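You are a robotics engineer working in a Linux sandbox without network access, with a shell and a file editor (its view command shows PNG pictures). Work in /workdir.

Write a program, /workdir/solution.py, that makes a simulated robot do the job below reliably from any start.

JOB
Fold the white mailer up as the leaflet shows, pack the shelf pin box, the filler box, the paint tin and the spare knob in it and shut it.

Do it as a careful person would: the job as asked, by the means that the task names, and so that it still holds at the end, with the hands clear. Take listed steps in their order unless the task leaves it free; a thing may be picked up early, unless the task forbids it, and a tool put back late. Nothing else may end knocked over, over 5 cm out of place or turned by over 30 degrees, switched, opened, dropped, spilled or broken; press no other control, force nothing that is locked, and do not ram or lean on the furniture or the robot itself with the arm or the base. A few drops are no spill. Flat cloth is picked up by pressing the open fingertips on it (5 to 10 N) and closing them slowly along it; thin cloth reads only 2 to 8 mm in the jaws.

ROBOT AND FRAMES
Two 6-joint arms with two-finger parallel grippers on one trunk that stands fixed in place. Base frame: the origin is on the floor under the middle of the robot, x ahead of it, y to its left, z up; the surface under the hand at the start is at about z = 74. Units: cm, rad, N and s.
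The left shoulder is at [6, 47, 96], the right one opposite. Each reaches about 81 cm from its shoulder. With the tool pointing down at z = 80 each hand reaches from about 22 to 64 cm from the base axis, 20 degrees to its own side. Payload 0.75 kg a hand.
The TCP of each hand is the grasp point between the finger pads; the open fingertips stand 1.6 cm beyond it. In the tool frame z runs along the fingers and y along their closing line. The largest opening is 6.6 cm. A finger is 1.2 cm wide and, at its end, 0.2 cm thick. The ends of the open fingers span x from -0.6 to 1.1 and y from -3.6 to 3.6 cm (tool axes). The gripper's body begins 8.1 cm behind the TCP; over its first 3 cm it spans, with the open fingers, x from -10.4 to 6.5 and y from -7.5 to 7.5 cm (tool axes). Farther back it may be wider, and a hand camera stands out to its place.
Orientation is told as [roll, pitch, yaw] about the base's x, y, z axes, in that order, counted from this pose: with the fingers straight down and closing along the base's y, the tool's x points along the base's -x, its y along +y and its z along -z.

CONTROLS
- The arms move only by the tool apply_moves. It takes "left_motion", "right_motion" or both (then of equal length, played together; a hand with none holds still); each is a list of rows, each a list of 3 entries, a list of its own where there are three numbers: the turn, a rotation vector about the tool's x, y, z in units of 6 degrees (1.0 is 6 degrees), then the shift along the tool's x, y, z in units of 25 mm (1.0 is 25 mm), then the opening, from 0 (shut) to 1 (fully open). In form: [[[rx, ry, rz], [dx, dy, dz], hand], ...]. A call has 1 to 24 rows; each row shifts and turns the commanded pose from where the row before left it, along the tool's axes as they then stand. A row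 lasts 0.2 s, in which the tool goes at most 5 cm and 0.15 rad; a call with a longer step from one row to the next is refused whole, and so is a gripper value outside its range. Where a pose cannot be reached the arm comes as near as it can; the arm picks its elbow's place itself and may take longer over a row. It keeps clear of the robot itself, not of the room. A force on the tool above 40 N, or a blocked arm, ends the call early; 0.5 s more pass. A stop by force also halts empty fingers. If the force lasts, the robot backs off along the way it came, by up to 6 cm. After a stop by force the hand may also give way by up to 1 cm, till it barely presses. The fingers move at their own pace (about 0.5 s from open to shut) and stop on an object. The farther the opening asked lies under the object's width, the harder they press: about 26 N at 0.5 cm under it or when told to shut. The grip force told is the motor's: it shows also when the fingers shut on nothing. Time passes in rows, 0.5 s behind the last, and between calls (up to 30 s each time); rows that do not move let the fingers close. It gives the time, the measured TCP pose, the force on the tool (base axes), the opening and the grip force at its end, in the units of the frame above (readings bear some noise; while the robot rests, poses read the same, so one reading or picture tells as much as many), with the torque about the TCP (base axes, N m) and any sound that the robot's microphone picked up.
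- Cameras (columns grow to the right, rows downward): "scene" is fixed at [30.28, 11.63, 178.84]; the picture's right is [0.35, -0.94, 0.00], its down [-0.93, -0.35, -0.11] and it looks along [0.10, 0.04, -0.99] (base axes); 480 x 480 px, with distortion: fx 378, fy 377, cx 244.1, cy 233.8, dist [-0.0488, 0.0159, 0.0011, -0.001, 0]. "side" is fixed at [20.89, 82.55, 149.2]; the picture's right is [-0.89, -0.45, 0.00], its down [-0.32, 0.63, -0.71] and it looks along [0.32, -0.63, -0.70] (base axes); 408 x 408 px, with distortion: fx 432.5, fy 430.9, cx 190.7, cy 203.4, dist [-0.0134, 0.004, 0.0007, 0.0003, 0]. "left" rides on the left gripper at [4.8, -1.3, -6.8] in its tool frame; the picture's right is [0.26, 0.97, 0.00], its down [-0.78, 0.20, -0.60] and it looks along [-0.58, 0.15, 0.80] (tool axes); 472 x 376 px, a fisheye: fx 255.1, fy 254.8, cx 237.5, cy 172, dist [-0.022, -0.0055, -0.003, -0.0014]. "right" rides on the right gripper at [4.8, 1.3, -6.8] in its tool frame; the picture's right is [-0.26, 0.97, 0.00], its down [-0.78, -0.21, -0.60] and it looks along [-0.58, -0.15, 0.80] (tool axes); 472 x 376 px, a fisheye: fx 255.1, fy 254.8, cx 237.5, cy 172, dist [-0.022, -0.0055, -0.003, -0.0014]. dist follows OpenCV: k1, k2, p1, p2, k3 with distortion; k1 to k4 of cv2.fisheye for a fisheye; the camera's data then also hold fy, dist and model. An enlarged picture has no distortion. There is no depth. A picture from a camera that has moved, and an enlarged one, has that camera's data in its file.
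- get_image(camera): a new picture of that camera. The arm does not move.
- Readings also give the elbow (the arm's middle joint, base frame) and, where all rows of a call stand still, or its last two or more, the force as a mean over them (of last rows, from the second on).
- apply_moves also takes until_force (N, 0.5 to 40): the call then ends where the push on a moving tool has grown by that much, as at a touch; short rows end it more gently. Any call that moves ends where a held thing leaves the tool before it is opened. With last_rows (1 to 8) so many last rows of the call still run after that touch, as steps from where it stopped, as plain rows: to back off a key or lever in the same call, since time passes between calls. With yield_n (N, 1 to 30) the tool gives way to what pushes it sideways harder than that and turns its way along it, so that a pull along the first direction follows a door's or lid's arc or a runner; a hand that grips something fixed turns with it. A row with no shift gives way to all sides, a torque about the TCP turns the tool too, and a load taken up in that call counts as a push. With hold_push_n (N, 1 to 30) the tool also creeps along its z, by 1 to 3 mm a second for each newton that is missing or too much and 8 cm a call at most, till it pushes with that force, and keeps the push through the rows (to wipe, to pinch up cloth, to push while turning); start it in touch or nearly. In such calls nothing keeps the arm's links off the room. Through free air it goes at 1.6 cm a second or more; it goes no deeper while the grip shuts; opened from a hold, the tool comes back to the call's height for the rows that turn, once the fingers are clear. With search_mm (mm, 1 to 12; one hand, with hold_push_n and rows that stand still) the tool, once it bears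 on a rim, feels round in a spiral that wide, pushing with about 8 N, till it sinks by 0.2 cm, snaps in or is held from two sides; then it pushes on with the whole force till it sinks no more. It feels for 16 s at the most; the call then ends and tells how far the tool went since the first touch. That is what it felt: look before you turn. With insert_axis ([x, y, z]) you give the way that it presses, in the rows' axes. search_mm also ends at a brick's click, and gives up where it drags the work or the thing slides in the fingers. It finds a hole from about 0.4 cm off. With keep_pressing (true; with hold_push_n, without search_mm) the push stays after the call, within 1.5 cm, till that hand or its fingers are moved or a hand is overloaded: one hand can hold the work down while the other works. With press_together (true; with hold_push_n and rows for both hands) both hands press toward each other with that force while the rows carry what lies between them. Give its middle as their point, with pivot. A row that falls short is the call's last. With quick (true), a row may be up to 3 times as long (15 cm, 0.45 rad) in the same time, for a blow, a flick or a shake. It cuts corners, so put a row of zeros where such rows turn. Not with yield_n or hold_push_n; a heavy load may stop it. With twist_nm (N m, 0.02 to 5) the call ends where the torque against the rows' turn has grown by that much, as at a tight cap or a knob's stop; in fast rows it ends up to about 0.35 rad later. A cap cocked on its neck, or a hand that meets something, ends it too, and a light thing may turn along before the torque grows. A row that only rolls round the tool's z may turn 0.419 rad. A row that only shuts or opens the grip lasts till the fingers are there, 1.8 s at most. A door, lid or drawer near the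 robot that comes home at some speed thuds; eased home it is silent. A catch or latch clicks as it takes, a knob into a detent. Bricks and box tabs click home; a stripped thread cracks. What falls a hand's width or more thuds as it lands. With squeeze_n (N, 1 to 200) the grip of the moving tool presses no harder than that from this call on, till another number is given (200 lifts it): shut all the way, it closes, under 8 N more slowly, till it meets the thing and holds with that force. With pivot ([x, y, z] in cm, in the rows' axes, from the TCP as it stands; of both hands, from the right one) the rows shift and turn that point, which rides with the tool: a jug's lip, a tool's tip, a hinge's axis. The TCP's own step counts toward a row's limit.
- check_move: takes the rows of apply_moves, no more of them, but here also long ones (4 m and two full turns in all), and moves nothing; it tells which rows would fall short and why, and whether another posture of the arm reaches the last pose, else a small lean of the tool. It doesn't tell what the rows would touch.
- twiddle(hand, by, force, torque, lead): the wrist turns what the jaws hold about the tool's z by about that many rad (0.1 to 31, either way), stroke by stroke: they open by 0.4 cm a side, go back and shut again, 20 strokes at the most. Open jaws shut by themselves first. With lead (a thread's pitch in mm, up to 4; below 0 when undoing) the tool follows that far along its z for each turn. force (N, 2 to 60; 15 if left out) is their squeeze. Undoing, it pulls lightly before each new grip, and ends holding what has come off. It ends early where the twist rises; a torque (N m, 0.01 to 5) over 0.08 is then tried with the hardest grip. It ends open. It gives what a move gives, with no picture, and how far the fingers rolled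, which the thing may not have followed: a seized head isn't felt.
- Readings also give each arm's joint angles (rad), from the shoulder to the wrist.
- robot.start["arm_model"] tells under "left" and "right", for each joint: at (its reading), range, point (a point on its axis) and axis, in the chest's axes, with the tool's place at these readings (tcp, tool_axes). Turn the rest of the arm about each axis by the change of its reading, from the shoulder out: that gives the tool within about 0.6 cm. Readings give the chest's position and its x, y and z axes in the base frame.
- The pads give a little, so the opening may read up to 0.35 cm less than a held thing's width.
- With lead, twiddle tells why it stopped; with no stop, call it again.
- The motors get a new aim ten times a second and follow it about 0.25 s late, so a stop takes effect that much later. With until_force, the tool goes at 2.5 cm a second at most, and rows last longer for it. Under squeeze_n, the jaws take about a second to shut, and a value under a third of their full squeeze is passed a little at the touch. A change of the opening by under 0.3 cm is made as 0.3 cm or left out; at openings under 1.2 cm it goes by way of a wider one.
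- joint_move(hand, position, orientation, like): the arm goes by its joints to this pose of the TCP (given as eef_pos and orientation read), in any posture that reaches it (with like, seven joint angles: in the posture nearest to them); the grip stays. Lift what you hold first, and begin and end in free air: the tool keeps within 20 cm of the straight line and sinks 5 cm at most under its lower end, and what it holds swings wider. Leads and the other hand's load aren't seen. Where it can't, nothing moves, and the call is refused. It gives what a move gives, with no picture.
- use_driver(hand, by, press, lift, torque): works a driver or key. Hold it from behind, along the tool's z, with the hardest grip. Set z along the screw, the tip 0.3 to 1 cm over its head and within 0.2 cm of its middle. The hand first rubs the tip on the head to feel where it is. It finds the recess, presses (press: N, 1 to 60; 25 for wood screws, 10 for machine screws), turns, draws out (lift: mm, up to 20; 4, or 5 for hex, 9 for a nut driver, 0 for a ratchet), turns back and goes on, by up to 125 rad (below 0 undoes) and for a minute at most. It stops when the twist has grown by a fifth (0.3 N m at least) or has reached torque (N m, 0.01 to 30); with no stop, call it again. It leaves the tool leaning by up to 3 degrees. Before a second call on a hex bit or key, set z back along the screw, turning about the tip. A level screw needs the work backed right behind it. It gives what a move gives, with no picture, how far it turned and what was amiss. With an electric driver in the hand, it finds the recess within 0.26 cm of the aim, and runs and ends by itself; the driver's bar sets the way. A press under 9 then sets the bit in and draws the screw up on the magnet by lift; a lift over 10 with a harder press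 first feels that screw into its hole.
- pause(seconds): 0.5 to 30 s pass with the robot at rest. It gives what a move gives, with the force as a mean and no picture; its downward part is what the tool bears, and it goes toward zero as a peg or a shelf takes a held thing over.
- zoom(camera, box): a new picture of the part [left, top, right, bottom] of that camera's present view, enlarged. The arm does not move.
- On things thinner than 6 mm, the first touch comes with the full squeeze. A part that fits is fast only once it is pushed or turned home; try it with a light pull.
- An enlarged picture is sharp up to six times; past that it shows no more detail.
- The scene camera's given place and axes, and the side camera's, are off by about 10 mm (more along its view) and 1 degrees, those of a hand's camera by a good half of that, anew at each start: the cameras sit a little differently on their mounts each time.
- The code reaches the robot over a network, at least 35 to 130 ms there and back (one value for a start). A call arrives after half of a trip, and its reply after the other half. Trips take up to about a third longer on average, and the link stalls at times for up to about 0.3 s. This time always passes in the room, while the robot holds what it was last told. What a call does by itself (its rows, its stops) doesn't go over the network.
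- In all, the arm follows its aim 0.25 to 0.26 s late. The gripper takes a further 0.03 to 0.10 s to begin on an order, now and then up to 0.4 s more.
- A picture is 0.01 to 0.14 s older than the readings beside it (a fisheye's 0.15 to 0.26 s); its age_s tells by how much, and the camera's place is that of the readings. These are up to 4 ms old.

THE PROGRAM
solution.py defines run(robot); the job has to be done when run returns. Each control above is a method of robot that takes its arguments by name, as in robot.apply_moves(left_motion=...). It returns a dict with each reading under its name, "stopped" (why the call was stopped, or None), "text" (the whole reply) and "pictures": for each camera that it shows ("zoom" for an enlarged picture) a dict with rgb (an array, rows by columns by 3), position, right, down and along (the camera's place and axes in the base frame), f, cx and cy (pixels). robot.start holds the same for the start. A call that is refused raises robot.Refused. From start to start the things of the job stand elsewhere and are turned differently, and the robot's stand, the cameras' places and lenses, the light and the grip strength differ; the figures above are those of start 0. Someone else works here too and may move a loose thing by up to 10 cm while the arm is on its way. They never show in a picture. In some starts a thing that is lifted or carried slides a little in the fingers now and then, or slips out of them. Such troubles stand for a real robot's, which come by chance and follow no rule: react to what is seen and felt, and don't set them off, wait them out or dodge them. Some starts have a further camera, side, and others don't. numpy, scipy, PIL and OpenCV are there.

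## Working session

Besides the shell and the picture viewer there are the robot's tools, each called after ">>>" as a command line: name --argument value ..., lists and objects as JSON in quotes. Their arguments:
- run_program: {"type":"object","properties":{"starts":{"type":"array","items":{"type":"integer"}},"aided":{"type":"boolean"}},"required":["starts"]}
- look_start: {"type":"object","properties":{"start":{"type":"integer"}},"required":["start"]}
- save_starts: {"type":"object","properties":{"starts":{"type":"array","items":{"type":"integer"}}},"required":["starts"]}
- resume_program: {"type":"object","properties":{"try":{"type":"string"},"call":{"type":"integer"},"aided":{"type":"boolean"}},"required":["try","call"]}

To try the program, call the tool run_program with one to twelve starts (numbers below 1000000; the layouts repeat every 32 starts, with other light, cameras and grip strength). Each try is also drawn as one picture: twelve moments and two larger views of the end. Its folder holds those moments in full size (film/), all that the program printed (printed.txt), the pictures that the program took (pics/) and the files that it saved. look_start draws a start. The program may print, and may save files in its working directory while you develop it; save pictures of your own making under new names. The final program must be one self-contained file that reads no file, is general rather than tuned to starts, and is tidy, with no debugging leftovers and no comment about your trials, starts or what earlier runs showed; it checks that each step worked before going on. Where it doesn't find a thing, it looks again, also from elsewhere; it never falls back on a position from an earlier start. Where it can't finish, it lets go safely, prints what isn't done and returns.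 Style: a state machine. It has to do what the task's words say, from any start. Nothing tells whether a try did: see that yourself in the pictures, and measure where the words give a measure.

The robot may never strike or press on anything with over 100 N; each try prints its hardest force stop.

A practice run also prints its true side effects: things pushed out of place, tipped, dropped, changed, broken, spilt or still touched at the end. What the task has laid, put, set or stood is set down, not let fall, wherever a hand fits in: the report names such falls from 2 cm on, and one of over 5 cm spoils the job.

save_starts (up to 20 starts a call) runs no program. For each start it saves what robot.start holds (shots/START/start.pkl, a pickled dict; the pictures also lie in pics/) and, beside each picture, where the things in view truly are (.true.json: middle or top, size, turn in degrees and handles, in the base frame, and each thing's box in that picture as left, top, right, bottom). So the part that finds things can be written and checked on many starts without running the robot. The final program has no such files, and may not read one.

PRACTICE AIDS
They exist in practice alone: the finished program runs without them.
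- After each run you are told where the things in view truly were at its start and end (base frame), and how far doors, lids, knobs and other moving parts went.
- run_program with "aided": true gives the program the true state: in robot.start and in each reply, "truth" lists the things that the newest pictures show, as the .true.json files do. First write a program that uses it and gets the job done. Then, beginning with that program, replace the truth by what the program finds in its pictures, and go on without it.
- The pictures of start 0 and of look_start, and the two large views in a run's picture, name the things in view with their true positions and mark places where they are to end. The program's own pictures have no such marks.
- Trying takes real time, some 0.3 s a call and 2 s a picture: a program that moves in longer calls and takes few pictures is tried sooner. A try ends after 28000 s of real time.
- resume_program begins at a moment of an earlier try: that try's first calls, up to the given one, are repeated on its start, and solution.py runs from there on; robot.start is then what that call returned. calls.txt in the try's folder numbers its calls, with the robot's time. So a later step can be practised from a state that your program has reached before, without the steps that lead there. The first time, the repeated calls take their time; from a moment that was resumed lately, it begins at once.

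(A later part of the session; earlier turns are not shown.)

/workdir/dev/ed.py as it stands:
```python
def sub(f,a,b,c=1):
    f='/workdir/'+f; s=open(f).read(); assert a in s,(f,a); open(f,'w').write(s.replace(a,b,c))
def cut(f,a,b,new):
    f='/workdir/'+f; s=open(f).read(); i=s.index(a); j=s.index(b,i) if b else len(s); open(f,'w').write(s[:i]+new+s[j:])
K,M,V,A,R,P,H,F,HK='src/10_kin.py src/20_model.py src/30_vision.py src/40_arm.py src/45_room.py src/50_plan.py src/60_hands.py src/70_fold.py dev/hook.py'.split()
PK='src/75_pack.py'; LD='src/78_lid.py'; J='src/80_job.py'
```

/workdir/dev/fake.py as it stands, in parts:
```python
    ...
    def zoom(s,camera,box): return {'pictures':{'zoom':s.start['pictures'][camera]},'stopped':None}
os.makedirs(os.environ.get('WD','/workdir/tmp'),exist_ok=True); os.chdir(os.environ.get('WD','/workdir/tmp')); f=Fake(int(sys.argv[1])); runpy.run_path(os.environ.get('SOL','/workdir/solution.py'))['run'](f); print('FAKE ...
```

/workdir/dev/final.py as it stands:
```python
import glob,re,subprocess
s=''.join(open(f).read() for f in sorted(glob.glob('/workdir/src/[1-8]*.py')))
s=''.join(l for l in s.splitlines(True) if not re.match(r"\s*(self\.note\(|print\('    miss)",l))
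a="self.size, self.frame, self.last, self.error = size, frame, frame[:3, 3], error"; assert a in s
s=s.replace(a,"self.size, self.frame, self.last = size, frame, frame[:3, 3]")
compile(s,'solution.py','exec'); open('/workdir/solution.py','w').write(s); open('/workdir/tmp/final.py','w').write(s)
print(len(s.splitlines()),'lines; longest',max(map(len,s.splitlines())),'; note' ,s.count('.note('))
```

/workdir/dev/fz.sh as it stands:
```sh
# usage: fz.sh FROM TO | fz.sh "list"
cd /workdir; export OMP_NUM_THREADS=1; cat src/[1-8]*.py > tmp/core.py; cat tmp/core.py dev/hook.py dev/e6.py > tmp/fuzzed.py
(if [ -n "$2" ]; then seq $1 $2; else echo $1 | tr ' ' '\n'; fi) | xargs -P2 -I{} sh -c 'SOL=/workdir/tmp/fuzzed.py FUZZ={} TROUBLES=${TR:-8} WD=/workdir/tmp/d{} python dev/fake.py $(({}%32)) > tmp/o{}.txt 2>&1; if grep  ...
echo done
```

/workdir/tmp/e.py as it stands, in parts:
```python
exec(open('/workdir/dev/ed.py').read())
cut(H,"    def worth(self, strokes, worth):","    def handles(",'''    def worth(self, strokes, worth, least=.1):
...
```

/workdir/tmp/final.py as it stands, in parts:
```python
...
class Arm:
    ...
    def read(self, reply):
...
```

>>> run_program --starts '[70,1061,1082,1044]' --aided true

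```text
start 70: the program ran to its end; ended at 16 s after 15 calls; force stops 0; side effects: none; picture: runs/077_start70/film.png
truly, at the start (base frame, cm): white mailer middle [43.3, 39.6, 74.1], turned -79.0 degrees; shelf pin box middle [44.0, 0.3, 75.4], turned -28.0 degrees; white mailer inside top [43.7, 39.7, 74.3], turned -79.0 degrees; filler box middle [50.1, -4.4, 75.3], turned 55.0 degrees; paint tin middle [38.9, -7.8, 75.5], turned -32.0 degrees; spare knob middle [45.1, -12.1, 75.5], turned -32.0 degrees; white mailer right outer wall middle [45.5, 28.1, 74.1], turned to -0.0 degrees (shut 90.0, open 0.0); white mailer right front ear middle [37.3, 27.4, 74.1], turned to -0.0 degrees (shut 90.0, open 0.0); white mailer front wall middle [35.2, 38.0, 74.1], turned to 0.0 degrees (shut 90.0, open 0.0); white mailer right wall top middle [46.1, 24.9, 74.1], turned to 0.0 degrees (shut 90.0, open 0.0); white mailer right back ear middle [53.4, 30.5, 74.1], turned to 0.0 degrees (shut 90.0, open 0.0); white mailer back wall middle [51.5, 41.2, 74.1], turned to -0.0 degrees (shut 90.0, open 0.0); white mailer right inner wall middle [46.7, 21.8, 74.1], turned to 0.0 degrees (shut 90.0, open 0.0); white mailer left front ear middle [33.2, 48.7, 74.1], turned to -0.0 degrees (shut 90.0, open 0.0); white mailer left outer wall middle [41.1, 51.1, 74.1], turned to -0.0 degrees (shut 90.0, open 0.0); white mailer left back ear middle [49.3, 51.8, 74.1], turned to 0.0 degrees (shut 90.0, open 0.0)
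truly, at the end (base frame, cm): white mailer middle [43.3, 39.6, 74.1], turned -79.0 degrees; shelf pin box middle [44.0, 0.3, 75.4], turned -28.0 degrees; white mailer inside top [43.7, 39.7, 74.3], turned -79.0 degrees; filler box middle [50.1, -4.4, 75.3], turned 55.0 degrees; paint tin middle [38.9, -7.8, 75.5], turned -32.0 degrees; spare knob middle [45.1, -12.1, 75.5], turned -32.0 degrees; white mailer front wall middle [35.2, 38.0, 74.1], turned to 0.0 degrees (shut 90.0, open 0.0); white mailer left outer wall middle [41.1, 51.1, 74.1], turned to -0.0 degrees (shut 90.0, open 0.0); white mailer back wall middle [51.5, 41.2, 74.1], turned to -0.0 degrees (shut 90.0, open 0.0); white mailer left front ear middle [33.2, 48.7, 74.1], turned to -0.0 degrees (shut 90.0, open 0.0); white mailer left wall top middle [40.5, 54.3, 74.1], turned to 0.0 degrees (shut 90.0, open 0.0); white mailer left back ear middle [49.3, 51.8, 74.1], turned to 0.0 degrees (shut 90.0, open 0.0); white mailer left inner wall middle [39.9, 57.4, 74.1], turned to 0.0 degrees (shut 90.0, open 0.0); white mailer right outer wall middle [45.5, 28.1, 74.1], turned to -0.0 degrees (shut 90.0, open 0.0); white mailer right front ear middle [37.3, 27.4, 74.1], turned to -0.0 degrees (shut 90.0, open 0.0); white mailer right back ear middle [53.4, 30.5, 74.1], turned to 0.0 degrees (shut 90.0, open 0.0)
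truly, parts that move: white mailer right outer wall turns from 90 (shut) to 0 (open) degrees: -0 at the start, -0 to -0 on the way, -0 at the end; white mailer right front ear turns from 90 (shut) to 0 (open) degrees: -0 at the start, -0 to -0 on the way, -0 at the end; white mailer front wall turns from 90 (shut) to 0 (open) degrees: 0 at the start, 0 to 0 on the way, 0 at the end; white mailer right wall top turns from 90 (shut) to 0 (open) degrees: 0 at the start, 0 to 0 on the way, 0 at the end; white mailer right back ear turns from 90 (shut) to 0 (open) degrees: 0 at the start, 0 to 0 on the way, 0 at the end; white mailer back wall turns from 90 (shut) to 0 (open) degrees: -0 at the start, -0 to -0 on the way, -0 at the end; white mailer right inner wall turns from 90 (shut) to 0 (open) degrees: 0 at the start, 0 to 0 on the way, 0 at the end; white mailer left front ear turns from 90 (shut) to 0 (open) degrees: -0 at the start, -0 to -0 on the way, -0 at the end
Trouble while finding the mailer: forced
[ 43.5  39.7 -77.1] [45.  -7.   2.6] 27.5

start 1061: the program ran to its end; ended at 17 s after 15 calls; force stops 0; side effects: none; picture: runs/077_start1061/film.png
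truly, at the start (base frame, cm): white mailer middle [36.3, 36.9, 74.1], turned -117.0 degrees; shelf pin box middle [45.0, -5.2, 75.4], turned -148.0 degrees; white mailer inside top [36.6, 36.7, 74.3], turned -117.0 degrees; filler box middle [37.8, -8.1, 75.3], turned -65.0 degrees; paint tin middle [40.5, 3.3, 75.5], turned -152.0 degrees; spare knob middle [33.7, 0.1, 75.5], turned -152.0 degrees; white mailer back wall middle [43.7, 33.1, 74.1], turned to -0.0 degrees (shut 90.0, open 0.0); white mailer right back ear middle [38.7, 23.5, 74.1], turned to 0.0 degrees (shut 90.0, open 0.0); white mailer right outer wall middle [31.0, 26.4, 74.1], turned to -0.0 degrees (shut 90.0, open 0.0); white mailer lid middle [51.0, 29.5, 74.1], turned to -0.0 degrees (shut 90.0, open 0.0); white mailer left back ear middle [48.4, 42.9, 74.1], turned to 0.0 degrees (shut 90.0, open 0.0); white mailer front wall middle [28.9, 40.6, 74.1], turned to 0.0 degrees (shut 90.0, open 0.0); white mailer left outer wall middle [41.6, 47.4, 74.1], turned to -0.0 degrees (shut 90.0, open 0.0); white mailer right wall top middle [29.5, 23.5, 74.1], turned to 0.0 degrees (shut 90.0, open 0.0); white mailer right lid wing middle [46.6, 20.7, 74.1], turned to 0.0 degrees (shut 90.0, open 0.0); shallow blue tray middle [39.5, -2.7, 74.7], turned -152.0 degrees
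truly, at the end (base frame, cm): white mailer middle [36.3, 36.9, 74.1], turned -117.0 degrees; shelf pin box middle [45.0, -5.2, 75.4], turned -148.0 degrees; white mailer inside top [36.6, 36.7, 74.3], turned -117.0 degrees; filler box middle [37.8, -8.1, 75.3], turned -65.0 degrees; paint tin middle [40.5, 3.3, 75.5], turned -152.0 degrees; spare knob middle [33.7, 0.1, 75.5], turned -152.0 degrees; white mailer front wall middle [28.9, 40.6, 74.1], turned to 0.0 degrees (shut 90.0, open 0.0); white mailer back wall middle [43.7, 33.1, 74.1], turned to -0.0 degrees (shut 90.0, open 0.0); white mailer right outer wall middle [31.0, 26.4, 74.1], turned to -0.0 degrees (shut 90.0, open 0.0); white mailer right front ear middle [24.1, 30.8, 74.1], turned to -0.0 degrees (shut 90.0, open 0.0); white mailer right back ear middle [38.7, 23.5, 74.1], turned to 0.0 degrees (shut 90.0, open 0.0); white mailer left outer wall middle [41.6, 47.4, 74.1], turned to -0.0 degrees (shut 90.0, open 0.0); white mailer right wall top middle [29.5, 23.5, 74.1], turned to 0.0 degrees (shut 90.0, open 0.0); white mailer left front ear middle [33.9, 50.3, 74.1], turned to -0.0 degrees (shut 90.0, open 0.0); white mailer left back ear middle [48.4, 42.9, 74.1], turned to 0.0 degrees (shut 90.0, open 0.0); white mailer left wall top middle [43.0, 50.3, 74.1], turned to 0.0 degrees (shut 90.0, open 0.0)
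truly, parts that move: white mailer back wall turns from 90 (shut) to 0 (open) degrees: -0 at the start, -0 to -0 on the way, -0 at the end; white mailer right back ear turns from 90 (shut) to 0 (open) degrees: 0 at the start, 0 to 0 on the way, 0 at the end; white mailer right outer wall turns from 90 (shut) to 0 (open) degrees: -0 at the start, -0 to -0 on the way, -0 at the end; white mailer lid turns from 90 (shut) to 0 (open) degrees: -0 at the start, -0 to -0 on the way, -0 at the end; white mailer left back ear turns from 90 (shut) to 0 (open) degrees: 0 at the start, 0 to 0 on the way, 0 at the end; white mailer front wall turns from 90 (shut) to 0 (open) degrees: 0 at the start, 0 to 0 on the way, 0 at the end; white mailer left outer wall turns from 90 (shut) to 0 (open) degrees: -0 at the start, -0 to -0 on the way, -0 at the end; white mailer right wall top turns from 90 (shut) to 0 (open) degrees: 0 at the start, 0 to 0 on the way, 0 at the end
Trouble while finding the mailer: forced
[  37.5   37.1 -115.4] [41.  -3.5  0.5] 23.5

start 1082: the program ran to its end; ended at 18 s after 15 calls; force stops 0; side effects: none; picture: runs/077_start1082/film.png
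truly, at the start (base frame, cm): white mailer middle [42.3, 16.3, 74.1], turned -143.0 degrees; shelf pin box middle [38.0, -31.1, 75.4], turned 154.0 degrees; white mailer inside top [42.6, 16.0, 74.3], turned -143.0 degrees; filler box middle [31.7, -26.6, 75.3], turned -123.0 degrees; paint tin middle [42.8, -22.8, 75.5], turned 150.0 degrees; spare knob middle [36.5, -18.7, 75.5], turned 150.0 degrees; shallow blue tray middle [37.2, -25.1, 74.7], turned 150.0 degrees; white mailer right inner wall middle [27.8, 5.4, 74.1], turned to 0.0 degrees (shut 90.0, open 0.0); white mailer right wall top middle [30.4, 7.3, 74.1], turned to 0.0 degrees (shut 90.0, open 0.0); white mailer right outer wall middle [33.0, 9.2, 74.1], turned to -0.0 degrees (shut 90.0, open 0.0); white mailer right back ear middle [38.6, 3.3, 74.1], turned to 0.0 degrees (shut 90.0, open 0.0); white mailer right front ear middle [28.8, 16.3, 74.1], turned to -0.0 degrees (shut 90.0, open 0.0); white mailer right lid wing middle [44.4, -2.8, 74.1], turned to 0.0 degrees (shut 90.0, open 0.0); white mailer front wall middle [37.4, 22.9, 74.1], turned to 0.0 degrees (shut 90.0, open 0.0); white mailer back wall middle [47.3, 9.7, 74.1], turned to -0.0 degrees (shut 90.0, open 0.0); white mailer lid middle [52.2, 3.2, 74.1], turned to -0.0 degrees (shut 90.0, open 0.0)
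truly, at the end (base frame, cm): white mailer middle [42.3, 16.3, 74.1], turned -143.0 degrees; shelf pin box middle [38.0, -31.1, 75.4], turned 154.0 degrees; white mailer inside top [42.6, 16.0, 74.3], turned -143.0 degrees; filler box middle [31.7, -26.6, 75.3], turned -123.0 degrees; paint tin middle [42.8, -22.8, 75.5], turned 150.0 degrees; spare knob middle [36.5, -18.7, 75.5], turned 150.0 degrees; white mailer front wall middle [37.4, 22.9, 74.1], turned to 0.0 degrees (shut 90.0, open 0.0); white mailer left front ear middle [46.1, 29.4, 74.1], turned to -0.0 degrees (shut 90.0, open 0.0); white mailer right front ear middle [28.8, 16.3, 74.1], turned to -0.0 degrees (shut 90.0, open 0.0); white mailer left outer wall middle [51.7, 23.4, 74.1], turned to -0.0 degrees (shut 90.0, open 0.0); white mailer right outer wall middle [33.0, 9.2, 74.1], turned to -0.0 degrees (shut 90.0, open 0.0); white mailer left wall top middle [54.3, 25.3, 74.1], turned to 0.0 degrees (shut 90.0, open 0.0); white mailer back wall middle [47.3, 9.7, 74.1], turned to -0.0 degrees (shut 90.0, open 0.0); white mailer right wall top middle [30.4, 7.3, 74.1], turned to 0.0 degrees (shut 90.0, open 0.0); white mailer left inner wall middle [56.8, 27.2, 74.1], turned to 0.0 degrees (shut 90.0, open 0.0); white mailer left back ear middle [55.9, 16.3, 74.1], turned to 0.0 degrees (shut 90.0, open 0.0)
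truly, parts that move: white mailer right inner wall turns from 90 (shut) to 0 (open) degrees: 0 at the start, 0 to 0 on the way, 0 at the end; white mailer right wall top turns from 90 (shut) to 0 (open) degrees: 0 at the start, 0 to 0 on the way, 0 at the end; white mailer right outer wall turns from 90 (shut) to 0 (open) degrees: -0 at the start, -0 to -0 on the way, -0 at the end; white mailer right back ear turns from 90 (shut) to 0 (open) degrees: 0 at the start, 0 to 0 on the way, 0 at the end; white mailer right front ear turns from 90 (shut) to 0 (open) degrees: -0 at the start, -0 to -0 on the way, -0 at the end; white mailer right lid wing turns from 90 (shut) to 0 (open) degrees: 0 at the start, 0 to 0 on the way, 0 at the end; white mailer front wall turns from 90 (shut) to 0 (open) degrees: 0 at the start, 0 to 0 on the way, 0 at the end; white mailer back wall turns from 90 (shut) to 0 (open) degrees: -0 at the start, -0 to -0 on the way, -0 at the end
Trouble while finding the mailer: forced
[  42.7   16.4 -143.1] [ 38.  -25.5   2.6] 22.5

start 1044: the program ran to its end; ended at 17 s after 15 calls; force stops 0; side effects: none; picture: runs/077_start1044/film.png
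truly, at the start (base frame, cm): white mailer middle [45.7, 27.2, 74.1], turned -71.0 degrees; shelf pin box middle [40.0, -13.8, 75.4], turned 101.0 degrees; white mailer inside top [46.1, 27.3, 74.3], turned -71.0 degrees; filler box middle [39.8, -6.0, 75.3], turned -176.0 degrees; paint tin middle [49.5, -12.6, 75.5], turned 97.0 degrees; spare knob middle [48.9, -5.1, 75.5], turned 97.0 degrees; white mailer front wall middle [37.9, 24.4, 74.1], turned to 0.0 degrees (shut 90.0, open 0.0); white mailer left front ear middle [34.4, 34.7, 74.1], turned to -0.0 degrees (shut 90.0, open 0.0); white mailer right front ear middle [41.6, 14.2, 74.1], turned to -0.0 degrees (shut 90.0, open 0.0); white mailer left outer wall middle [41.9, 38.3, 74.1], turned to -0.0 degrees (shut 90.0, open 0.0); white mailer right outer wall middle [49.6, 16.1, 74.1], turned to -0.0 degrees (shut 90.0, open 0.0); white mailer left wall top middle [40.8, 41.3, 74.1], turned to 0.0 degrees (shut 90.0, open 0.0); white mailer right wall top middle [50.6, 13.0, 74.1], turned to 0.0 degrees (shut 90.0, open 0.0); white mailer back wall middle [53.6, 29.9, 74.1], turned to -0.0 degrees (shut 90.0, open 0.0); white mailer left inner wall middle [39.8, 44.3, 74.1], turned to 0.0 degrees (shut 90.0, open 0.0); white mailer right inner wall middle [51.7, 10.0, 74.1], turned to 0.0 degrees (shut 90.0, open 0.0)
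truly, at the end (base frame, cm): white mailer middle [45.7, 27.2, 74.1], turned -71.0 degrees; shelf pin box middle [40.0, -13.8, 75.4], turned 101.0 degrees; white mailer inside top [46.1, 27.3, 74.3], turned -71.0 degrees; filler box middle [39.8, -6.0, 75.3], turned -176.0 degrees; paint tin middle [49.5, -12.6, 75.5], turned 97.0 degrees; spare knob middle [48.9, -5.1, 75.5], turned 97.0 degrees; white mailer left outer wall middle [41.9, 38.3, 74.1], turned to -0.0 degrees (shut 90.0, open 0.0); white mailer back wall middle [53.6, 29.9, 74.1], turned to -0.0 degrees (shut 90.0, open 0.0); white mailer left back ear middle [49.9, 40.1, 74.1], turned to 0.0 degrees (shut 90.0, open 0.0); white mailer left wall top middle [40.8, 41.3, 74.1], turned to 0.0 degrees (shut 90.0, open 0.0); white mailer front wall middle [37.9, 24.4, 74.1], turned to 0.0 degrees (shut 90.0, open 0.0); white mailer left front ear middle [34.4, 34.7, 74.1], turned to -0.0 degrees (shut 90.0, open 0.0); white mailer left inner wall middle [39.8, 44.3, 74.1], turned to 0.0 degrees (shut 90.0, open 0.0); white mailer left lid wing middle [58.1, 41.8, 74.1], turned to 0.0 degrees (shut 90.0, open 0.0); white mailer lid middle [61.3, 32.6, 74.1], turned to -0.0 degrees (shut 90.0, open 0.0); white mailer right back ear middle [57.0, 19.6, 74.1], turned to 0.0 degrees (shut 90.0, open 0.0)
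truly, parts that move: white mailer front wall turns from 90 (shut) to 0 (open) degrees: 0 at the start, 0 to 0 on the way, 0 at the end; white mailer left front ear turns from 90 (shut) to 0 (open) degrees: -0 at the start, -0 to -0 on the way, -0 at the end; white mailer right front ear turns from 90 (shut) to 0 (open) degrees: -0 at the start, -0 to -0 on the way, -0 at the end; white mailer left outer wall turns from 90 (shut) to 0 (open) degrees: -0 at the start, -0 to -0 on the way, -0 at the end; white mailer right outer wall turns from 90 (shut) to 0 (open) degrees: -0 at the start, -0 to -0 on the way, -0 at the end; white mailer left wall top turns from 90 (shut) to 0 (open) degrees: 0 at the start, 0 to 0 on the way, 0 at the end; white mailer right wall top turns from 90 (shut) to 0 (open) degrees: 0 at the start, 0 to 0 on the way, 0 at the end; white mailer back wall turns from 90 (shut) to 0 (open) degrees: -0 at the start, -0 to -0 on the way, -0 at the end
Trouble while finding the mailer: forced
[ 45.4  27.1 -72. ] [43.5 -8.5  1.7] 27.5
```

```bash
cd /workdir && python - <<'E'
exec(open('/workdir/dev/ed.py').read())
sub('dev/fake.py',"os.makedirs(os.environ.get('WD'","""if 'COV' in os.environ:
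    import atexit; HIT=set(); m=sys.monitoring; m.use_tool_id(1,'c')
    def hit(code,line):
        if code.co_filename.endswith('fuzzed.py'): HIT.add(line)
        return m.DISABLE
    m.register_callback(1,m.events.LINE,hit); m.set_events(1,m.events.LINE); atexit.register(lambda:open('/workdir/tmp/cov.txt','a').write(' '.join(map(str,HIT))+'\\n'))
os.makedirs(os.environ.get('WD'""")
E
rm -f tmp/cov.txt; (COV=1 nohup sh dev/fz.sh 400 520 > tmp/fz.log 2>&1 &); sleep 2; python dev/final.py; cp solution.py keep/solution_078.py
```

```text
2523 lines; longest 157 ; note 0
```

>>> run_program --starts '[70,72,73,74,75,76,77,78,79,80,81,82]'

```text
start 70: the program ran to its end; ended at 1241 s after 655 calls; force stops 0; side effects: none; picture: runs/078_start70/film.png
truly, at the start (base frame, cm): white mailer middle [43.3, 39.6, 74.1], turned -79.0 degrees; shelf pin box middle [44.0, 0.3, 75.4], turned -28.0 degrees; white mailer inside top [43.7, 39.7, 74.3], turned -79.0 degrees; filler box middle [50.1, -4.4, 75.3], turned 55.0 degrees; paint tin middle [38.9, -7.8, 75.5], turned -32.0 degrees; spare knob middle [45.1, -12.1, 75.5], turned -32.0 degrees; white mailer right outer wall middle [45.5, 28.1, 74.1], turned to -0.0 degrees (shut 90.0, open 0.0); white mailer right front ear middle [37.3, 27.4, 74.1], turned to -0.0 degrees (shut 90.0, open 0.0); white mailer front wall middle [35.2, 38.0, 74.1], turned to 0.0 degrees (shut 90.0, open 0.0); white mailer right wall top middle [46.1, 24.9, 74.1], turned to 0.0 degrees (shut 90.0, open 0.0); white mailer right back ear middle [53.4, 30.5, 74.1], turned to 0.0 degrees (shut 90.0, open 0.0); white mailer back wall middle [51.5, 41.2, 74.1], turned to -0.0 degrees (shut 90.0, open 0.0);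 white mailer right inner wall middle [46.7, 21.8, 74.1], turned to 0.0 degrees (shut 90.0, open 0.0); white mailer left front ear middle [33.2, 48.7, 74.1], turned to -0.0 degrees (shut 90.0, open 0.0); white mailer left outer wall middle [41.1, 51.1, 74.1], turned to -0.0 degrees (shut 90.0, open 0.0); white mailer left back ear middle [49.3, 51.8, 74.1], turned to 0.0 degrees (shut 90.0, open 0.0)
truly, at the end (base frame, cm): white mailer middle [45.0, 21.5, 74.1], turned 138.0 degrees; shelf pin box middle [42.2, 23.2, 75.3], turned -130.0 degrees; white mailer inside top [44.8, 21.2, 74.3], turned 138.0 degrees; filler box middle [47.5, 17.5, 75.2], turned 45.0 degrees; paint tin middle [43.2, 18.6, 75.4], turned -116.0 degrees; spare knob middle [46.1, 20.1, 75.4], turned 2.0 degrees; white mailer right wall top middle [38.6, 27.2, 79.9], turned to 93.4 degrees (shut 90.0, open 0.0); white mailer right front ear middle [40.7, 29.5, 76.9], turned to 89.5 degrees (shut 90.0, open 0.0); white mailer right outer wall middle [38.4, 27.4, 77.1], turned to 89.5 degrees (shut 90.0, open 0.0); white mailer right lid wing middle [39.2, 26.6, 77.6], turned to 90.8 degrees (shut 90.0, open 0.0); white mailer right inner wall middle [38.9, 26.9, 77.1], turned to 85.9 degrees (shut 90.0, open 0.0); white mailer right back ear middle [36.7, 24.9, 76.9], turned to 89.5 degrees (shut 90.0, open 0.0); white mailer lid middle [45.0, 21.5, 79.7], turned to 91.2 degrees (shut 90.0, open 0.0); white mailer front wall middle [48.6, 25.6, 77.0], turned to 89.1 degrees (shut 90.0, open 0.0); white mailer tuck flap middle [48.4, 25.4, 76.9], turned to 88.3 degrees (shut 90.0, open 0.0); white mailer back wall middle [41.5, 17.5, 77.1], turned to 91.3 degrees (shut 90.0, open 0.0)
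truly, parts that move: white mailer right outer wall turns from 90 (shut) to 0 (open) degrees: -0 at the start, -0 to 90.5 on the way, 89.5 at the end; white mailer right front ear turns from 90 (shut) to 0 (open) degrees: -0 at the start, -15.7 to 157.9 on the way, 89.5 at the end; white mailer front wall turns from 90 (shut) to 0 (open) degrees: 0 at the start, 0 to 142.4 on the way, 89.1 at the end; white mailer right wall top turns from 90 (shut) to 0 (open) degrees: 0 at the start, -0.1 to 99.3 on the way, 93.4 at the end; white mailer right back ear turns from 90 (shut) to 0 (open) degrees: 0 at the start, -1.4 to 158.2 on the way, 89.5 at the end; white mailer back wall turns from 90 (shut) to 0 (open) degrees: -0 at the start, -0.3 to 138.5 on the way, 91.3 at the end; white mailer right inner wall turns from 90 (shut) to 0 (open) degrees: 0 at the start, -0.1 to 109.3 on the way, 85.9 at the end; white mailer left front ear turns from 90 (shut) to 0 (open) degrees: -0 at the start, -16 to 156 on the way, 89.5 at the end
Trouble while packing the things: the mailer is not where it was expected
The mailer is folded, packed and shut.

start 72: the program ran to its end; ended at 1203 s after 645 calls; force stops 0; side effects: none; picture: runs/078_start72/film.png
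truly, at the start (base frame, cm): white mailer middle [49.5, 31.0, 74.1], turned -164.0 degrees; shelf pin box middle [41.3, -11.2, 75.4], turned 92.0 degrees; white mailer inside top [49.6, 30.6, 74.3], turned -164.0 degrees; filler box middle [42.4, -3.5, 75.3], turned 175.0 degrees; paint tin middle [50.9, -11.5, 75.5], turned 88.0 degrees; spare knob middle [51.6, -4.0, 75.5], turned 88.0 degrees; shallow blue tray middle [46.2, -7.6, 74.7], turned 88.0 degrees; white mailer right wall top middle [35.1, 27.0, 74.1], turned to -0.0 degrees (shut 90.0, open 0.0); white mailer right inner wall middle [32.0, 26.1, 74.1], turned to -0.0 degrees (shut 90.0, open 0.0); white mailer right outer wall middle [38.2, 27.8, 74.1], turned to -0.0 degrees (shut 90.0, open 0.0); white mailer right back ear middle [41.2, 20.2, 74.1], turned to 0.0 degrees (shut 90.0, open 0.0); white mailer right lid wing middle [44.5, 12.5, 74.1], turned to 0.0 degrees (shut 90.0, open 0.0); white mailer right front ear middle [36.8, 35.9, 74.1], turned to -0.0 degrees (shut 90.0, open 0.0); white mailer back wall middle [51.7, 23.0, 74.1], turned to -0.0 degrees (shut 90.0, open 0.0); white mailer tuck flap middle [56.0, 7.7, 74.1], turned to -0.0 degrees (shut 90.0, open 0.0); white mailer front wall middle [47.3, 39.0, 74.1], turned to 0.0 degrees (shut 90.0, open 0.0)
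truly, at the end (base frame, cm): white mailer middle [45.3, 16.1, 74.1], turned 139.0 degrees; shelf pin box middle [42.5, 18.3, 75.3], turned -130.0 degrees; white mailer inside top [45.0, 15.8, 74.3], turned 139.0 degrees; filler box middle [48.2, 13.3, 75.2], turned 48.0 degrees; paint tin middle [44.1, 13.5, 75.4], turned -25.0 degrees; spare knob middle [47.0, 16.5, 75.4], turned 32.0 degrees; white mailer right wall top middle [38.9, 21.7, 79.9], turned to 94.8 degrees (shut 90.0, open 0.0); white mailer right front ear middle [40.9, 24.0, 76.9], turned to 89.5 degrees (shut 90.0, open 0.0); white mailer right outer wall middle [38.6, 21.9, 77.1], turned to 89.6 degrees (shut 90.0, open 0.0); white mailer right lid wing middle [39.5, 21.1, 77.6], turned to 92.0 degrees (shut 90.0, open 0.0); white mailer right inner wall middle [39.2, 21.5, 77.0], turned to 84.5 degrees (shut 90.0, open 0.0); white mailer right back ear middle [36.9, 19.5, 76.9], turned to 89.5 degrees (shut 90.0, open 0.0); white mailer front wall middle [48.9, 20.2, 77.0], turned to 89.1 degrees (shut 90.0, open 0.0); white mailer tuck flap middle [48.7, 20.0, 76.9], turned to 88.4 degrees (shut 90.0, open 0.0); white mailer lid middle [45.3, 16.1, 79.7], turned to 91.2 degrees (shut 90.0, open 0.0); white mailer back wall middle [41.8, 12.1, 77.1], turned to 91.3 degrees (shut 90.0, open 0.0)
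truly, parts that move: white mailer right wall top turns from 90 (shut) to 0 (open) degrees: -0 at the start, -0.7 to 99.4 on the way, 94.8 at the end; white mailer right inner wall turns from 90 (shut) to 0 (open) degrees: -0 at the start, -0.5 to 106.6 on the way, 84.5 at the end; white mailer right outer wall turns from 90 (shut) to 0 (open) degrees: -0 at the start, -0.1 to 90.5 on the way, 89.6 at the end; white mailer right back ear turns from 90 (shut) to 0 (open) degrees: 0 at the start, -4.8 to 155.5 on the way, 89.5 at the end; white mailer right lid wing turns from 90 (shut) to 0 (open) degrees: 0 at the start, -0.1 to 157.4 on the way, 92 at the end; white mailer right front ear turns from 90 (shut) to 0 (open) degrees: -0 at the start, -8.4 to 150.5 on the way, 89.5 at the end; white mailer back wall turns from 90 (shut) to 0 (open) degrees: -0 at the start, -0.3 to 138.1 on the way, 91.3 at the end; white mailer tuck flap turns from 90 (shut) to 0 (open) degrees: -0 at the start, -2.3 to 124.7 on the way, 88.4 at the end
The mailer is folded, packed and shut.

start 73: the program ran to its end; ended at 1395 s after 728 calls; force stops 0; side effects: none; picture: runs/078_start73/film.png
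truly, at the start (base frame, cm): white mailer middle [46.1, 20.5, 74.1], turned -67.0 degrees; shelf pin box middle [47.5, -12.7, 75.4], turned -14.0 degrees; white mailer inside top [46.5, 20.6, 74.3], turned -67.0 degrees; filler box middle [54.6, -15.8, 75.3], turned 69.0 degrees; paint tin middle [44.5, -21.8, 75.5], turned -18.0 degrees; spare knob middle [51.6, -24.5, 75.5], turned -18.0 degrees; white mailer front wall middle [38.5, 17.2, 74.1], turned to 0.0 degrees (shut 90.0, open 0.0); white mailer right front ear middle [42.8, 7.3, 74.1], turned to -0.0 degrees (shut 90.0, open 0.0); white mailer right outer wall middle [50.7, 9.7, 74.1], turned to -0.0 degrees (shut 90.0, open 0.0); white mailer left front ear middle [34.3, 27.3, 74.1], turned to -0.0 degrees (shut 90.0, open 0.0); white mailer right wall top middle [52.0, 6.7, 74.1], turned to 0.0 degrees (shut 90.0, open 0.0); white mailer right inner wall middle [53.2, 3.8, 74.1], turned to 0.0 degrees (shut 90.0, open 0.0); shallow blue tray middle [49.5, -18.4, 74.7], turned -18.0 degrees; white mailer left outer wall middle [41.5, 31.3, 74.1], turned to -0.0 degrees (shut 90.0, open 0.0); white mailer right back ear middle [57.9, 13.7, 74.1], turned to 0.0 degrees (shut 90.0, open 0.0); white mailer back wall middle [53.7, 23.7, 74.1], turned to -0.0 degrees (shut 90.0, open 0.0)
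truly, at the end (base frame, cm): white mailer middle [48.2, 13.2, 74.1], turned -48.0 degrees; shelf pin box middle [50.7, 10.9, 75.3], turned 42.0 degrees; white mailer inside top [48.5, 13.5, 74.3], turned -48.0 degrees; filler box middle [45.2, 17.1, 75.2], turned -138.0 degrees; paint tin middle [49.1, 16.1, 75.4], turned -18.0 degrees; spare knob middle [46.5, 13.2, 75.4], turned 7.0 degrees; white mailer left wall top middle [42.5, 19.6, 79.9], turned to 94.2 degrees (shut 90.0, open 0.0); white mailer left back ear middle [44.8, 21.6, 76.9], turned to 89.5 degrees (shut 90.0, open 0.0); white mailer left outer wall middle [42.3, 19.8, 77.1], turned to 89.5 degrees (shut 90.0, open 0.0); white mailer left inner wall middle [42.8, 19.3, 77.1], turned to 85.1 degrees (shut 90.0, open 0.0); white mailer left lid wing middle [43.3, 18.8, 77.6], turned to 96.7 degrees (shut 90.0, open 0.0); white mailer left front ear middle [40.3, 17.6, 76.9], turned to 89.5 degrees (shut 90.0, open 0.0); shallow blue tray middle [49.5, -18.4, 74.7], turned -18.0 degrees; white mailer lid middle [48.2, 13.2, 79.7], turned to 91.2 degrees (shut 90.0, open 0.0); white mailer back wall middle [52.2, 16.8, 77.1], turned to 91.3 degrees (shut 90.0, open 0.0)
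truly, parts that move: white mailer front wall turns from 90 (shut) to 0 (open) degrees: 0 at the start, 0 to 138.7 on the way, 89.1 at the end; white mailer right front ear turns from 90 (shut) to 0 (open) degrees: -0 at the start, -6.4 to 154.1 on the way, 89.5 at the end; white mailer right outer wall turns from 90 (shut) to 0 (open) degrees: -0 at the start, -0 to 90.4 on the way, 89.6 at the end; white mailer left front ear turns from 90 (shut) to 0 (open) degrees: -0 at the start, -7.3 to 162 on the way, 89.5 at the end; white mailer right wall top turns from 90 (shut) to 0 (open) degrees: 0 at the start, -0.1 to 99.4 on the way, 82.8 at the end; white mailer right inner wall turns from 90 (shut) to 0 (open) degrees: 0 at the start, 0 to 108.5 on the way, 96.4 at the end; white mailer left outer wall turns from 90 (shut) to 0 (open) degrees: -0 at the start, -0.4 to 90.4 on the way, 89.5 at the end; white mailer right back ear turns from 90 (shut) to 0 (open) degrees: 0 at the start, -1.4 to 150.9 on the way, 89.5 at the end
Trouble while packing the things: the spare knob has slipped out
The mailer is folded, packed and shut.

start 74: the program ran to its end; ended at 1306 s after 667 calls; force stops 0; side effects: none; picture: runs/078_start74/film.png
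truly, at the start (base frame, cm): white mailer middle [51.5, 25.9, 74.1], turned -1.0 degrees; shelf pin box middle [52.0, -13.5, 75.4], turned 147.0 degrees; white mailer inside top [51.5, 26.3, 74.3], turned -1.0 degrees; filler box middle [46.4, -8.3, 75.3], turned -130.0 degrees; paint tin middle [57.8, -5.9, 75.5], turned 143.0 degrees; spare knob middle [52.1, -1.0, 75.5], turned 143.0 degrees; white mailer left front ear middle [40.5, 17.9, 74.1], turned to -0.0 degrees (shut 90.0, open 0.0); white mailer left wall top middle [36.6, 26.2, 74.1], turned to -0.0 degrees (shut 90.0, open 0.0); white mailer left outer wall middle [39.8, 26.1, 74.1], turned to -0.0 degrees (shut 90.0, open 0.0); white mailer left inner wall middle [33.4, 26.2, 74.1], turned to -0.0 degrees (shut 90.0, open 0.0); shallow blue tray middle [52.0, -7.5, 74.7], turned 143.0 degrees; white mailer left back ear middle [40.8, 34.3, 74.1], turned to 0.0 degrees (shut 90.0, open 0.0); white mailer front wall middle [51.4, 17.7, 74.1], turned to 0.0 degrees (shut 90.0, open 0.0); white mailer back wall middle [51.7, 34.2, 74.1], turned to -0.0 degrees (shut 90.0, open 0.0); white mailer left lid wing middle [42.0, 42.6, 74.1], turned to 0.0 degrees (shut 90.0, open 0.0); white mailer right front ear middle [62.3, 17.6, 74.1], turned to -0.0 degrees (shut 90.0, open 0.0)
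truly, at the end (base frame, cm): white mailer middle [45.6, 21.0, 74.1], turned -41.0 degrees; shelf pin box middle [47.9, 19.1, 75.3], turned -133.0 degrees; white mailer inside top [45.9, 21.3, 74.3], turned -41.0 degrees; filler box middle [41.8, 24.2, 75.2], turned 48.0 degrees; paint tin middle [46.4, 24.0, 75.4], turned -157.0 degrees; spare knob middle [43.8, 21.0, 75.4], turned -96.0 degrees; white mailer left wall top middle [39.2, 26.7, 79.9], turned to 94.0 degrees (shut 90.0, open 0.0); white mailer left back ear middle [41.2, 28.9, 76.9], turned to 89.5 degrees (shut 90.0, open 0.0); white mailer left outer wall middle [39.0, 26.9, 77.1], turned to 89.5 degrees (shut 90.0, open 0.0); white mailer left lid wing middle [39.9, 26.1, 77.6], turned to 92.5 degrees (shut 90.0, open 0.0); white mailer left inner wall middle [39.5, 26.4, 77.1], turned to 85.3 degrees (shut 90.0, open 0.0); white mailer left front ear middle [37.2, 24.3, 76.9], turned to 89.5 degrees (shut 90.0, open 0.0); white mailer lid middle [45.6, 21.0, 79.7], turned to 91.2 degrees (shut 90.0, open 0.0); white mailer back wall middle [49.1, 25.0, 77.1], turned to 91.3 degrees (shut 90.0, open 0.0); white mailer tuck flap middle [42.2, 17.2, 76.9], turned to 88.3 degrees (shut 90.0, open 0.0); white mailer front wall middle [42.0, 16.9, 77.0], turned to 89.1 degrees (shut 90.0, open 0.0)
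truly, parts that move: white mailer left front ear turns from 90 (shut) to 0 (open) degrees: -0 at the start, -12.9 to 161.7 on the way, 89.5 at the end; white mailer left wall top turns from 90 (shut) to 0 (open) degrees: -0 at the start, -0.1 to 99.3 on the way, 94 at the end; white mailer left outer wall turns from 90 (shut) to 0 (open) degrees: -0 at the start, -0 to 90.4 on the way, 89.5 at the end; white mailer left inner wall turns from 90 (shut) to 0 (open) degrees: -0 at the start, -0 to 100.2 on the way, 85.3 at the end; white mailer left back ear turns from 90 (shut) to 0 (open) degrees: 0 at the start, -7.8 to 148.8 on the way, 89.5 at the end; white mailer front wall turns from 90 (shut) to 0 (open) degrees: 0 at the start, 0 to 140.9 on the way, 89.1 at the end; white mailer back wall turns from 90 (shut) to 0 (open) degrees: -0 at the start, -0.4 to 138.9 on the way, 91.3 at the end; white mailer left lid wing turns from 90 (shut) to 0 (open) degrees: 0 at the start, 0 to 158.5 on the way, 92.5 at the end
Trouble while packing the things: stopped in row 4 (right hand): the held thing left the tool; the commanded pose is now the measured one
Trouble while folding the lid's wings: the mailer is not where it was expected
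The mailer is folded, packed and shut.

start 75: the program ran to its end; ended at 1160 s after 615 calls; force stops 0; side effects: none; picture: runs/078_start75/film.png
truly, at the start (base frame, cm): white mailer middle [38.5, 36.0, 74.1], turned -126.0 degrees; shelf pin box middle [33.7, -15.0, 75.4], turned 79.0 degrees; white mailer inside top [38.8, 35.8, 74.3], turned -126.0 degrees; filler box middle [36.4, -7.7, 75.3], turned 162.0 degrees; paint tin middle [43.0, -17.4, 75.5], turned 75.0 degrees; spare knob middle [45.3, -10.2, 75.5], turned 75.0 degrees; white mailer right outer wall middle [31.5, 26.6, 74.1], turned to -0.0 degrees (shut 90.0, open 0.0); white mailer right wall top middle [29.6, 24.0, 74.1], turned to 0.0 degrees (shut 90.0, open 0.0); white mailer right back ear middle [38.6, 22.5, 74.1], turned to 0.0 degrees (shut 90.0, open 0.0); white mailer right inner wall middle [27.7, 21.4, 74.1], turned to 0.0 degrees (shut 90.0, open 0.0); white mailer right front ear middle [25.5, 32.1, 74.1], turned to -0.0 degrees (shut 90.0, open 0.0); white mailer back wall middle [45.2, 31.1, 74.1], turned to -0.0 degrees (shut 90.0, open 0.0); white mailer right lid wing middle [45.9, 18.3, 74.1], turned to 0.0 degrees (shut 90.0, open 0.0); white mailer front wall middle [31.8, 40.9, 74.1], turned to 0.0 degrees (shut 90.0, open 0.0); white mailer lid middle [51.7, 26.3, 74.1], turned to -0.0 degrees (shut 90.0, open 0.0); shallow blue tray middle [39.3, -12.6, 74.7], turned 75.0 degrees
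truly, at the end (base frame, cm): white mailer middle [45.1, 14.9, 74.1], turned 141.0 degrees; shelf pin box middle [41.8, 16.4, 75.3], turned -130.0 degrees; white mailer inside top [44.8, 14.6, 74.3], turned 141.0 degrees; filler box middle [48.1, 12.2, 75.2], turned 50.0 degrees; paint tin middle [43.9, 12.3, 75.4], turned 52.0 degrees; spare knob middle [46.4, 15.6, 75.4], turned 151.0 degrees; white mailer right wall top middle [38.5, 20.3, 79.9], turned to 94.6 degrees (shut 90.0, open 0.0); white mailer right front ear middle [40.4, 22.7, 76.9], turned to 89.5 degrees (shut 90.0, open 0.0); white mailer right outer wall middle [38.2, 20.5, 77.1], turned to 89.6 degrees (shut 90.0, open 0.0); white mailer right lid wing middle [39.1, 19.7, 77.6], turned to 92.0 degrees (shut 90.0, open 0.0); white mailer right inner wall middle [38.8, 20.1, 77.0], turned to 84.7 degrees (shut 90.0, open 0.0); white mailer right back ear middle [36.6, 18.0, 76.9], turned to 89.5 degrees (shut 90.0, open 0.0); white mailer front wall middle [48.5, 19.1, 77.0], turned to 89.1 degrees (shut 90.0, open 0.0); white mailer tuck flap middle [48.3, 18.9, 76.9], turned to 88.3 degrees (shut 90.0, open 0.0); shallow blue tray middle [39.3, -13.4, 74.7], turned 76.0 degrees; white mailer lid middle [45.1, 14.9, 79.7], turned to 91.2 degrees (shut 90.0, open 0.0)
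truly, parts that move: white mailer right outer wall turns from 90 (shut) to 0 (open) degrees: -0 at the start, -0 to 90.5 on the way, 89.6 at the end; white mailer right wall top turns from 90 (shut) to 0 (open) degrees: 0 at the start, -0.1 to 99.3 on the way, 94.6 at the end; white mailer right back ear turns from 90 (shut) to 0 (open) degrees: 0 at the start, -4.7 to 159.6 on the way, 89.5 at the end; white mailer right inner wall turns from 90 (shut) to 0 (open) degrees: 0 at the start, 0 to 108.7 on the way, 84.7 at the end; white mailer right front ear turns from 90 (shut) to 0 (open) degrees: -0 at the start, -16.5 to 156.4 on the way, 89.5 at the end; white mailer back wall turns from 90 (shut) to 0 (open) degrees: -0 at the start, -0.1 to 138.4 on the way, 91.3 at the end; white mailer right lid wing turns from 90 (shut) to 0 (open) degrees: 0 at the start, -0.1 to 157.6 on the way, 92 at the end; white mailer front wall turns from 90 (shut) to 0 (open) degrees: 0 at the start, 0 to 142.7 on the way, 89.1 at the end
Trouble while packing the things: stopped in row 17 (right hand): the held thing left the tool; the commanded pose is now the measured one
The mailer is folded, packed and shut.

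start 76: the program ran to its end; ended at 1310 s after 696 calls; force stops 0; side effects: none; picture: runs/078_start76/film.png
truly, at the start (base frame, cm): white mailer middle [37.9, 25.6, 74.1], turned -151.0 degrees; shelf pin box middle [34.0, -23.4, 75.4], turned 123.0 degrees; white mailer inside top [38.1, 25.2, 74.3], turned -151.0 degrees; filler box middle [31.0, -16.3, 75.3], turned -154.0 degrees; paint tin middle [42.4, -18.7, 75.5], turned 119.0 degrees; spare knob middle [39.1, -11.9, 75.5], turned 119.0 degrees; white mailer right back ear middle [32.4, 13.2, 74.1], turned to 0.0 degrees (shut 90.0, open 0.0); white mailer right outer wall middle [27.7, 19.9, 74.1], turned to -0.0 degrees (shut 90.0, open 0.0); white mailer right wall top middle [24.8, 18.3, 74.1], turned to -0.0 degrees (shut 90.0, open 0.0); white mailer right lid wing middle [37.4, 6.4, 74.1], turned to 0.0 degrees (shut 90.0, open 0.0); white mailer right inner wall middle [22.1, 16.7, 74.1], turned to -0.0 degrees (shut 90.0, open 0.0); white mailer back wall middle [42.0, 18.3, 74.1], turned to -0.0 degrees (shut 90.0, open 0.0); white mailer lid middle [45.9, 11.2, 74.1], turned to -0.0 degrees (shut 90.0, open 0.0); white mailer right front ear middle [24.5, 27.4, 74.1], turned to -0.0 degrees (shut 90.0, open 0.0); white mailer front wall middle [33.9, 32.8, 74.1], turned to 0.0 degrees (shut 90.0, open 0.0); white mailer tuck flap middle [49.7, 4.4, 74.1], turned to -0.0 degrees (shut 90.0, open 0.0)
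truly, at the end (base frame, cm): white mailer middle [48.0, 12.7, 74.1], turned -48.0 degrees; shelf pin box middle [50.8, 10.8, 75.3], turned -137.0 degrees; white mailer inside top [48.3, 12.9, 74.3], turned -48.0 degrees; filler box middle [45.0, 16.8, 75.2], turned 40.0 degrees; paint tin middle [49.3, 15.4, 75.4], turned 141.0 degrees; spare knob middle [46.5, 12.7, 75.4], turned 174.0 degrees; white mailer left wall top middle [42.3, 19.0, 79.9], turned to 93.7 degrees (shut 90.0, open 0.0); shallow blue tray middle [36.1, -18.2, 74.7], turned 118.0 degrees; white mailer left back ear middle [44.5, 21.0, 76.9], turned to 89.5 degrees (shut 90.0, open 0.0); white mailer left outer wall middle [42.1, 19.3, 77.1], turned to 89.5 degrees (shut 90.0, open 0.0); white mailer left lid wing middle [43.0, 18.3, 77.6], turned to 95.4 degrees (shut 90.0, open 0.0); white mailer left inner wall middle [42.6, 18.7, 77.1], turned to 85.6 degrees (shut 90.0, open 0.0); white mailer left front ear middle [40.0, 17.0, 76.9], turned to 89.5 degrees (shut 90.0, open 0.0); white mailer lid middle [48.0, 12.7, 79.7], turned to 91.2 degrees (shut 90.0, open 0.0); white mailer back wall middle [52.0, 16.2, 77.1], turned to 91.3 degrees (shut 90.0, open 0.0)
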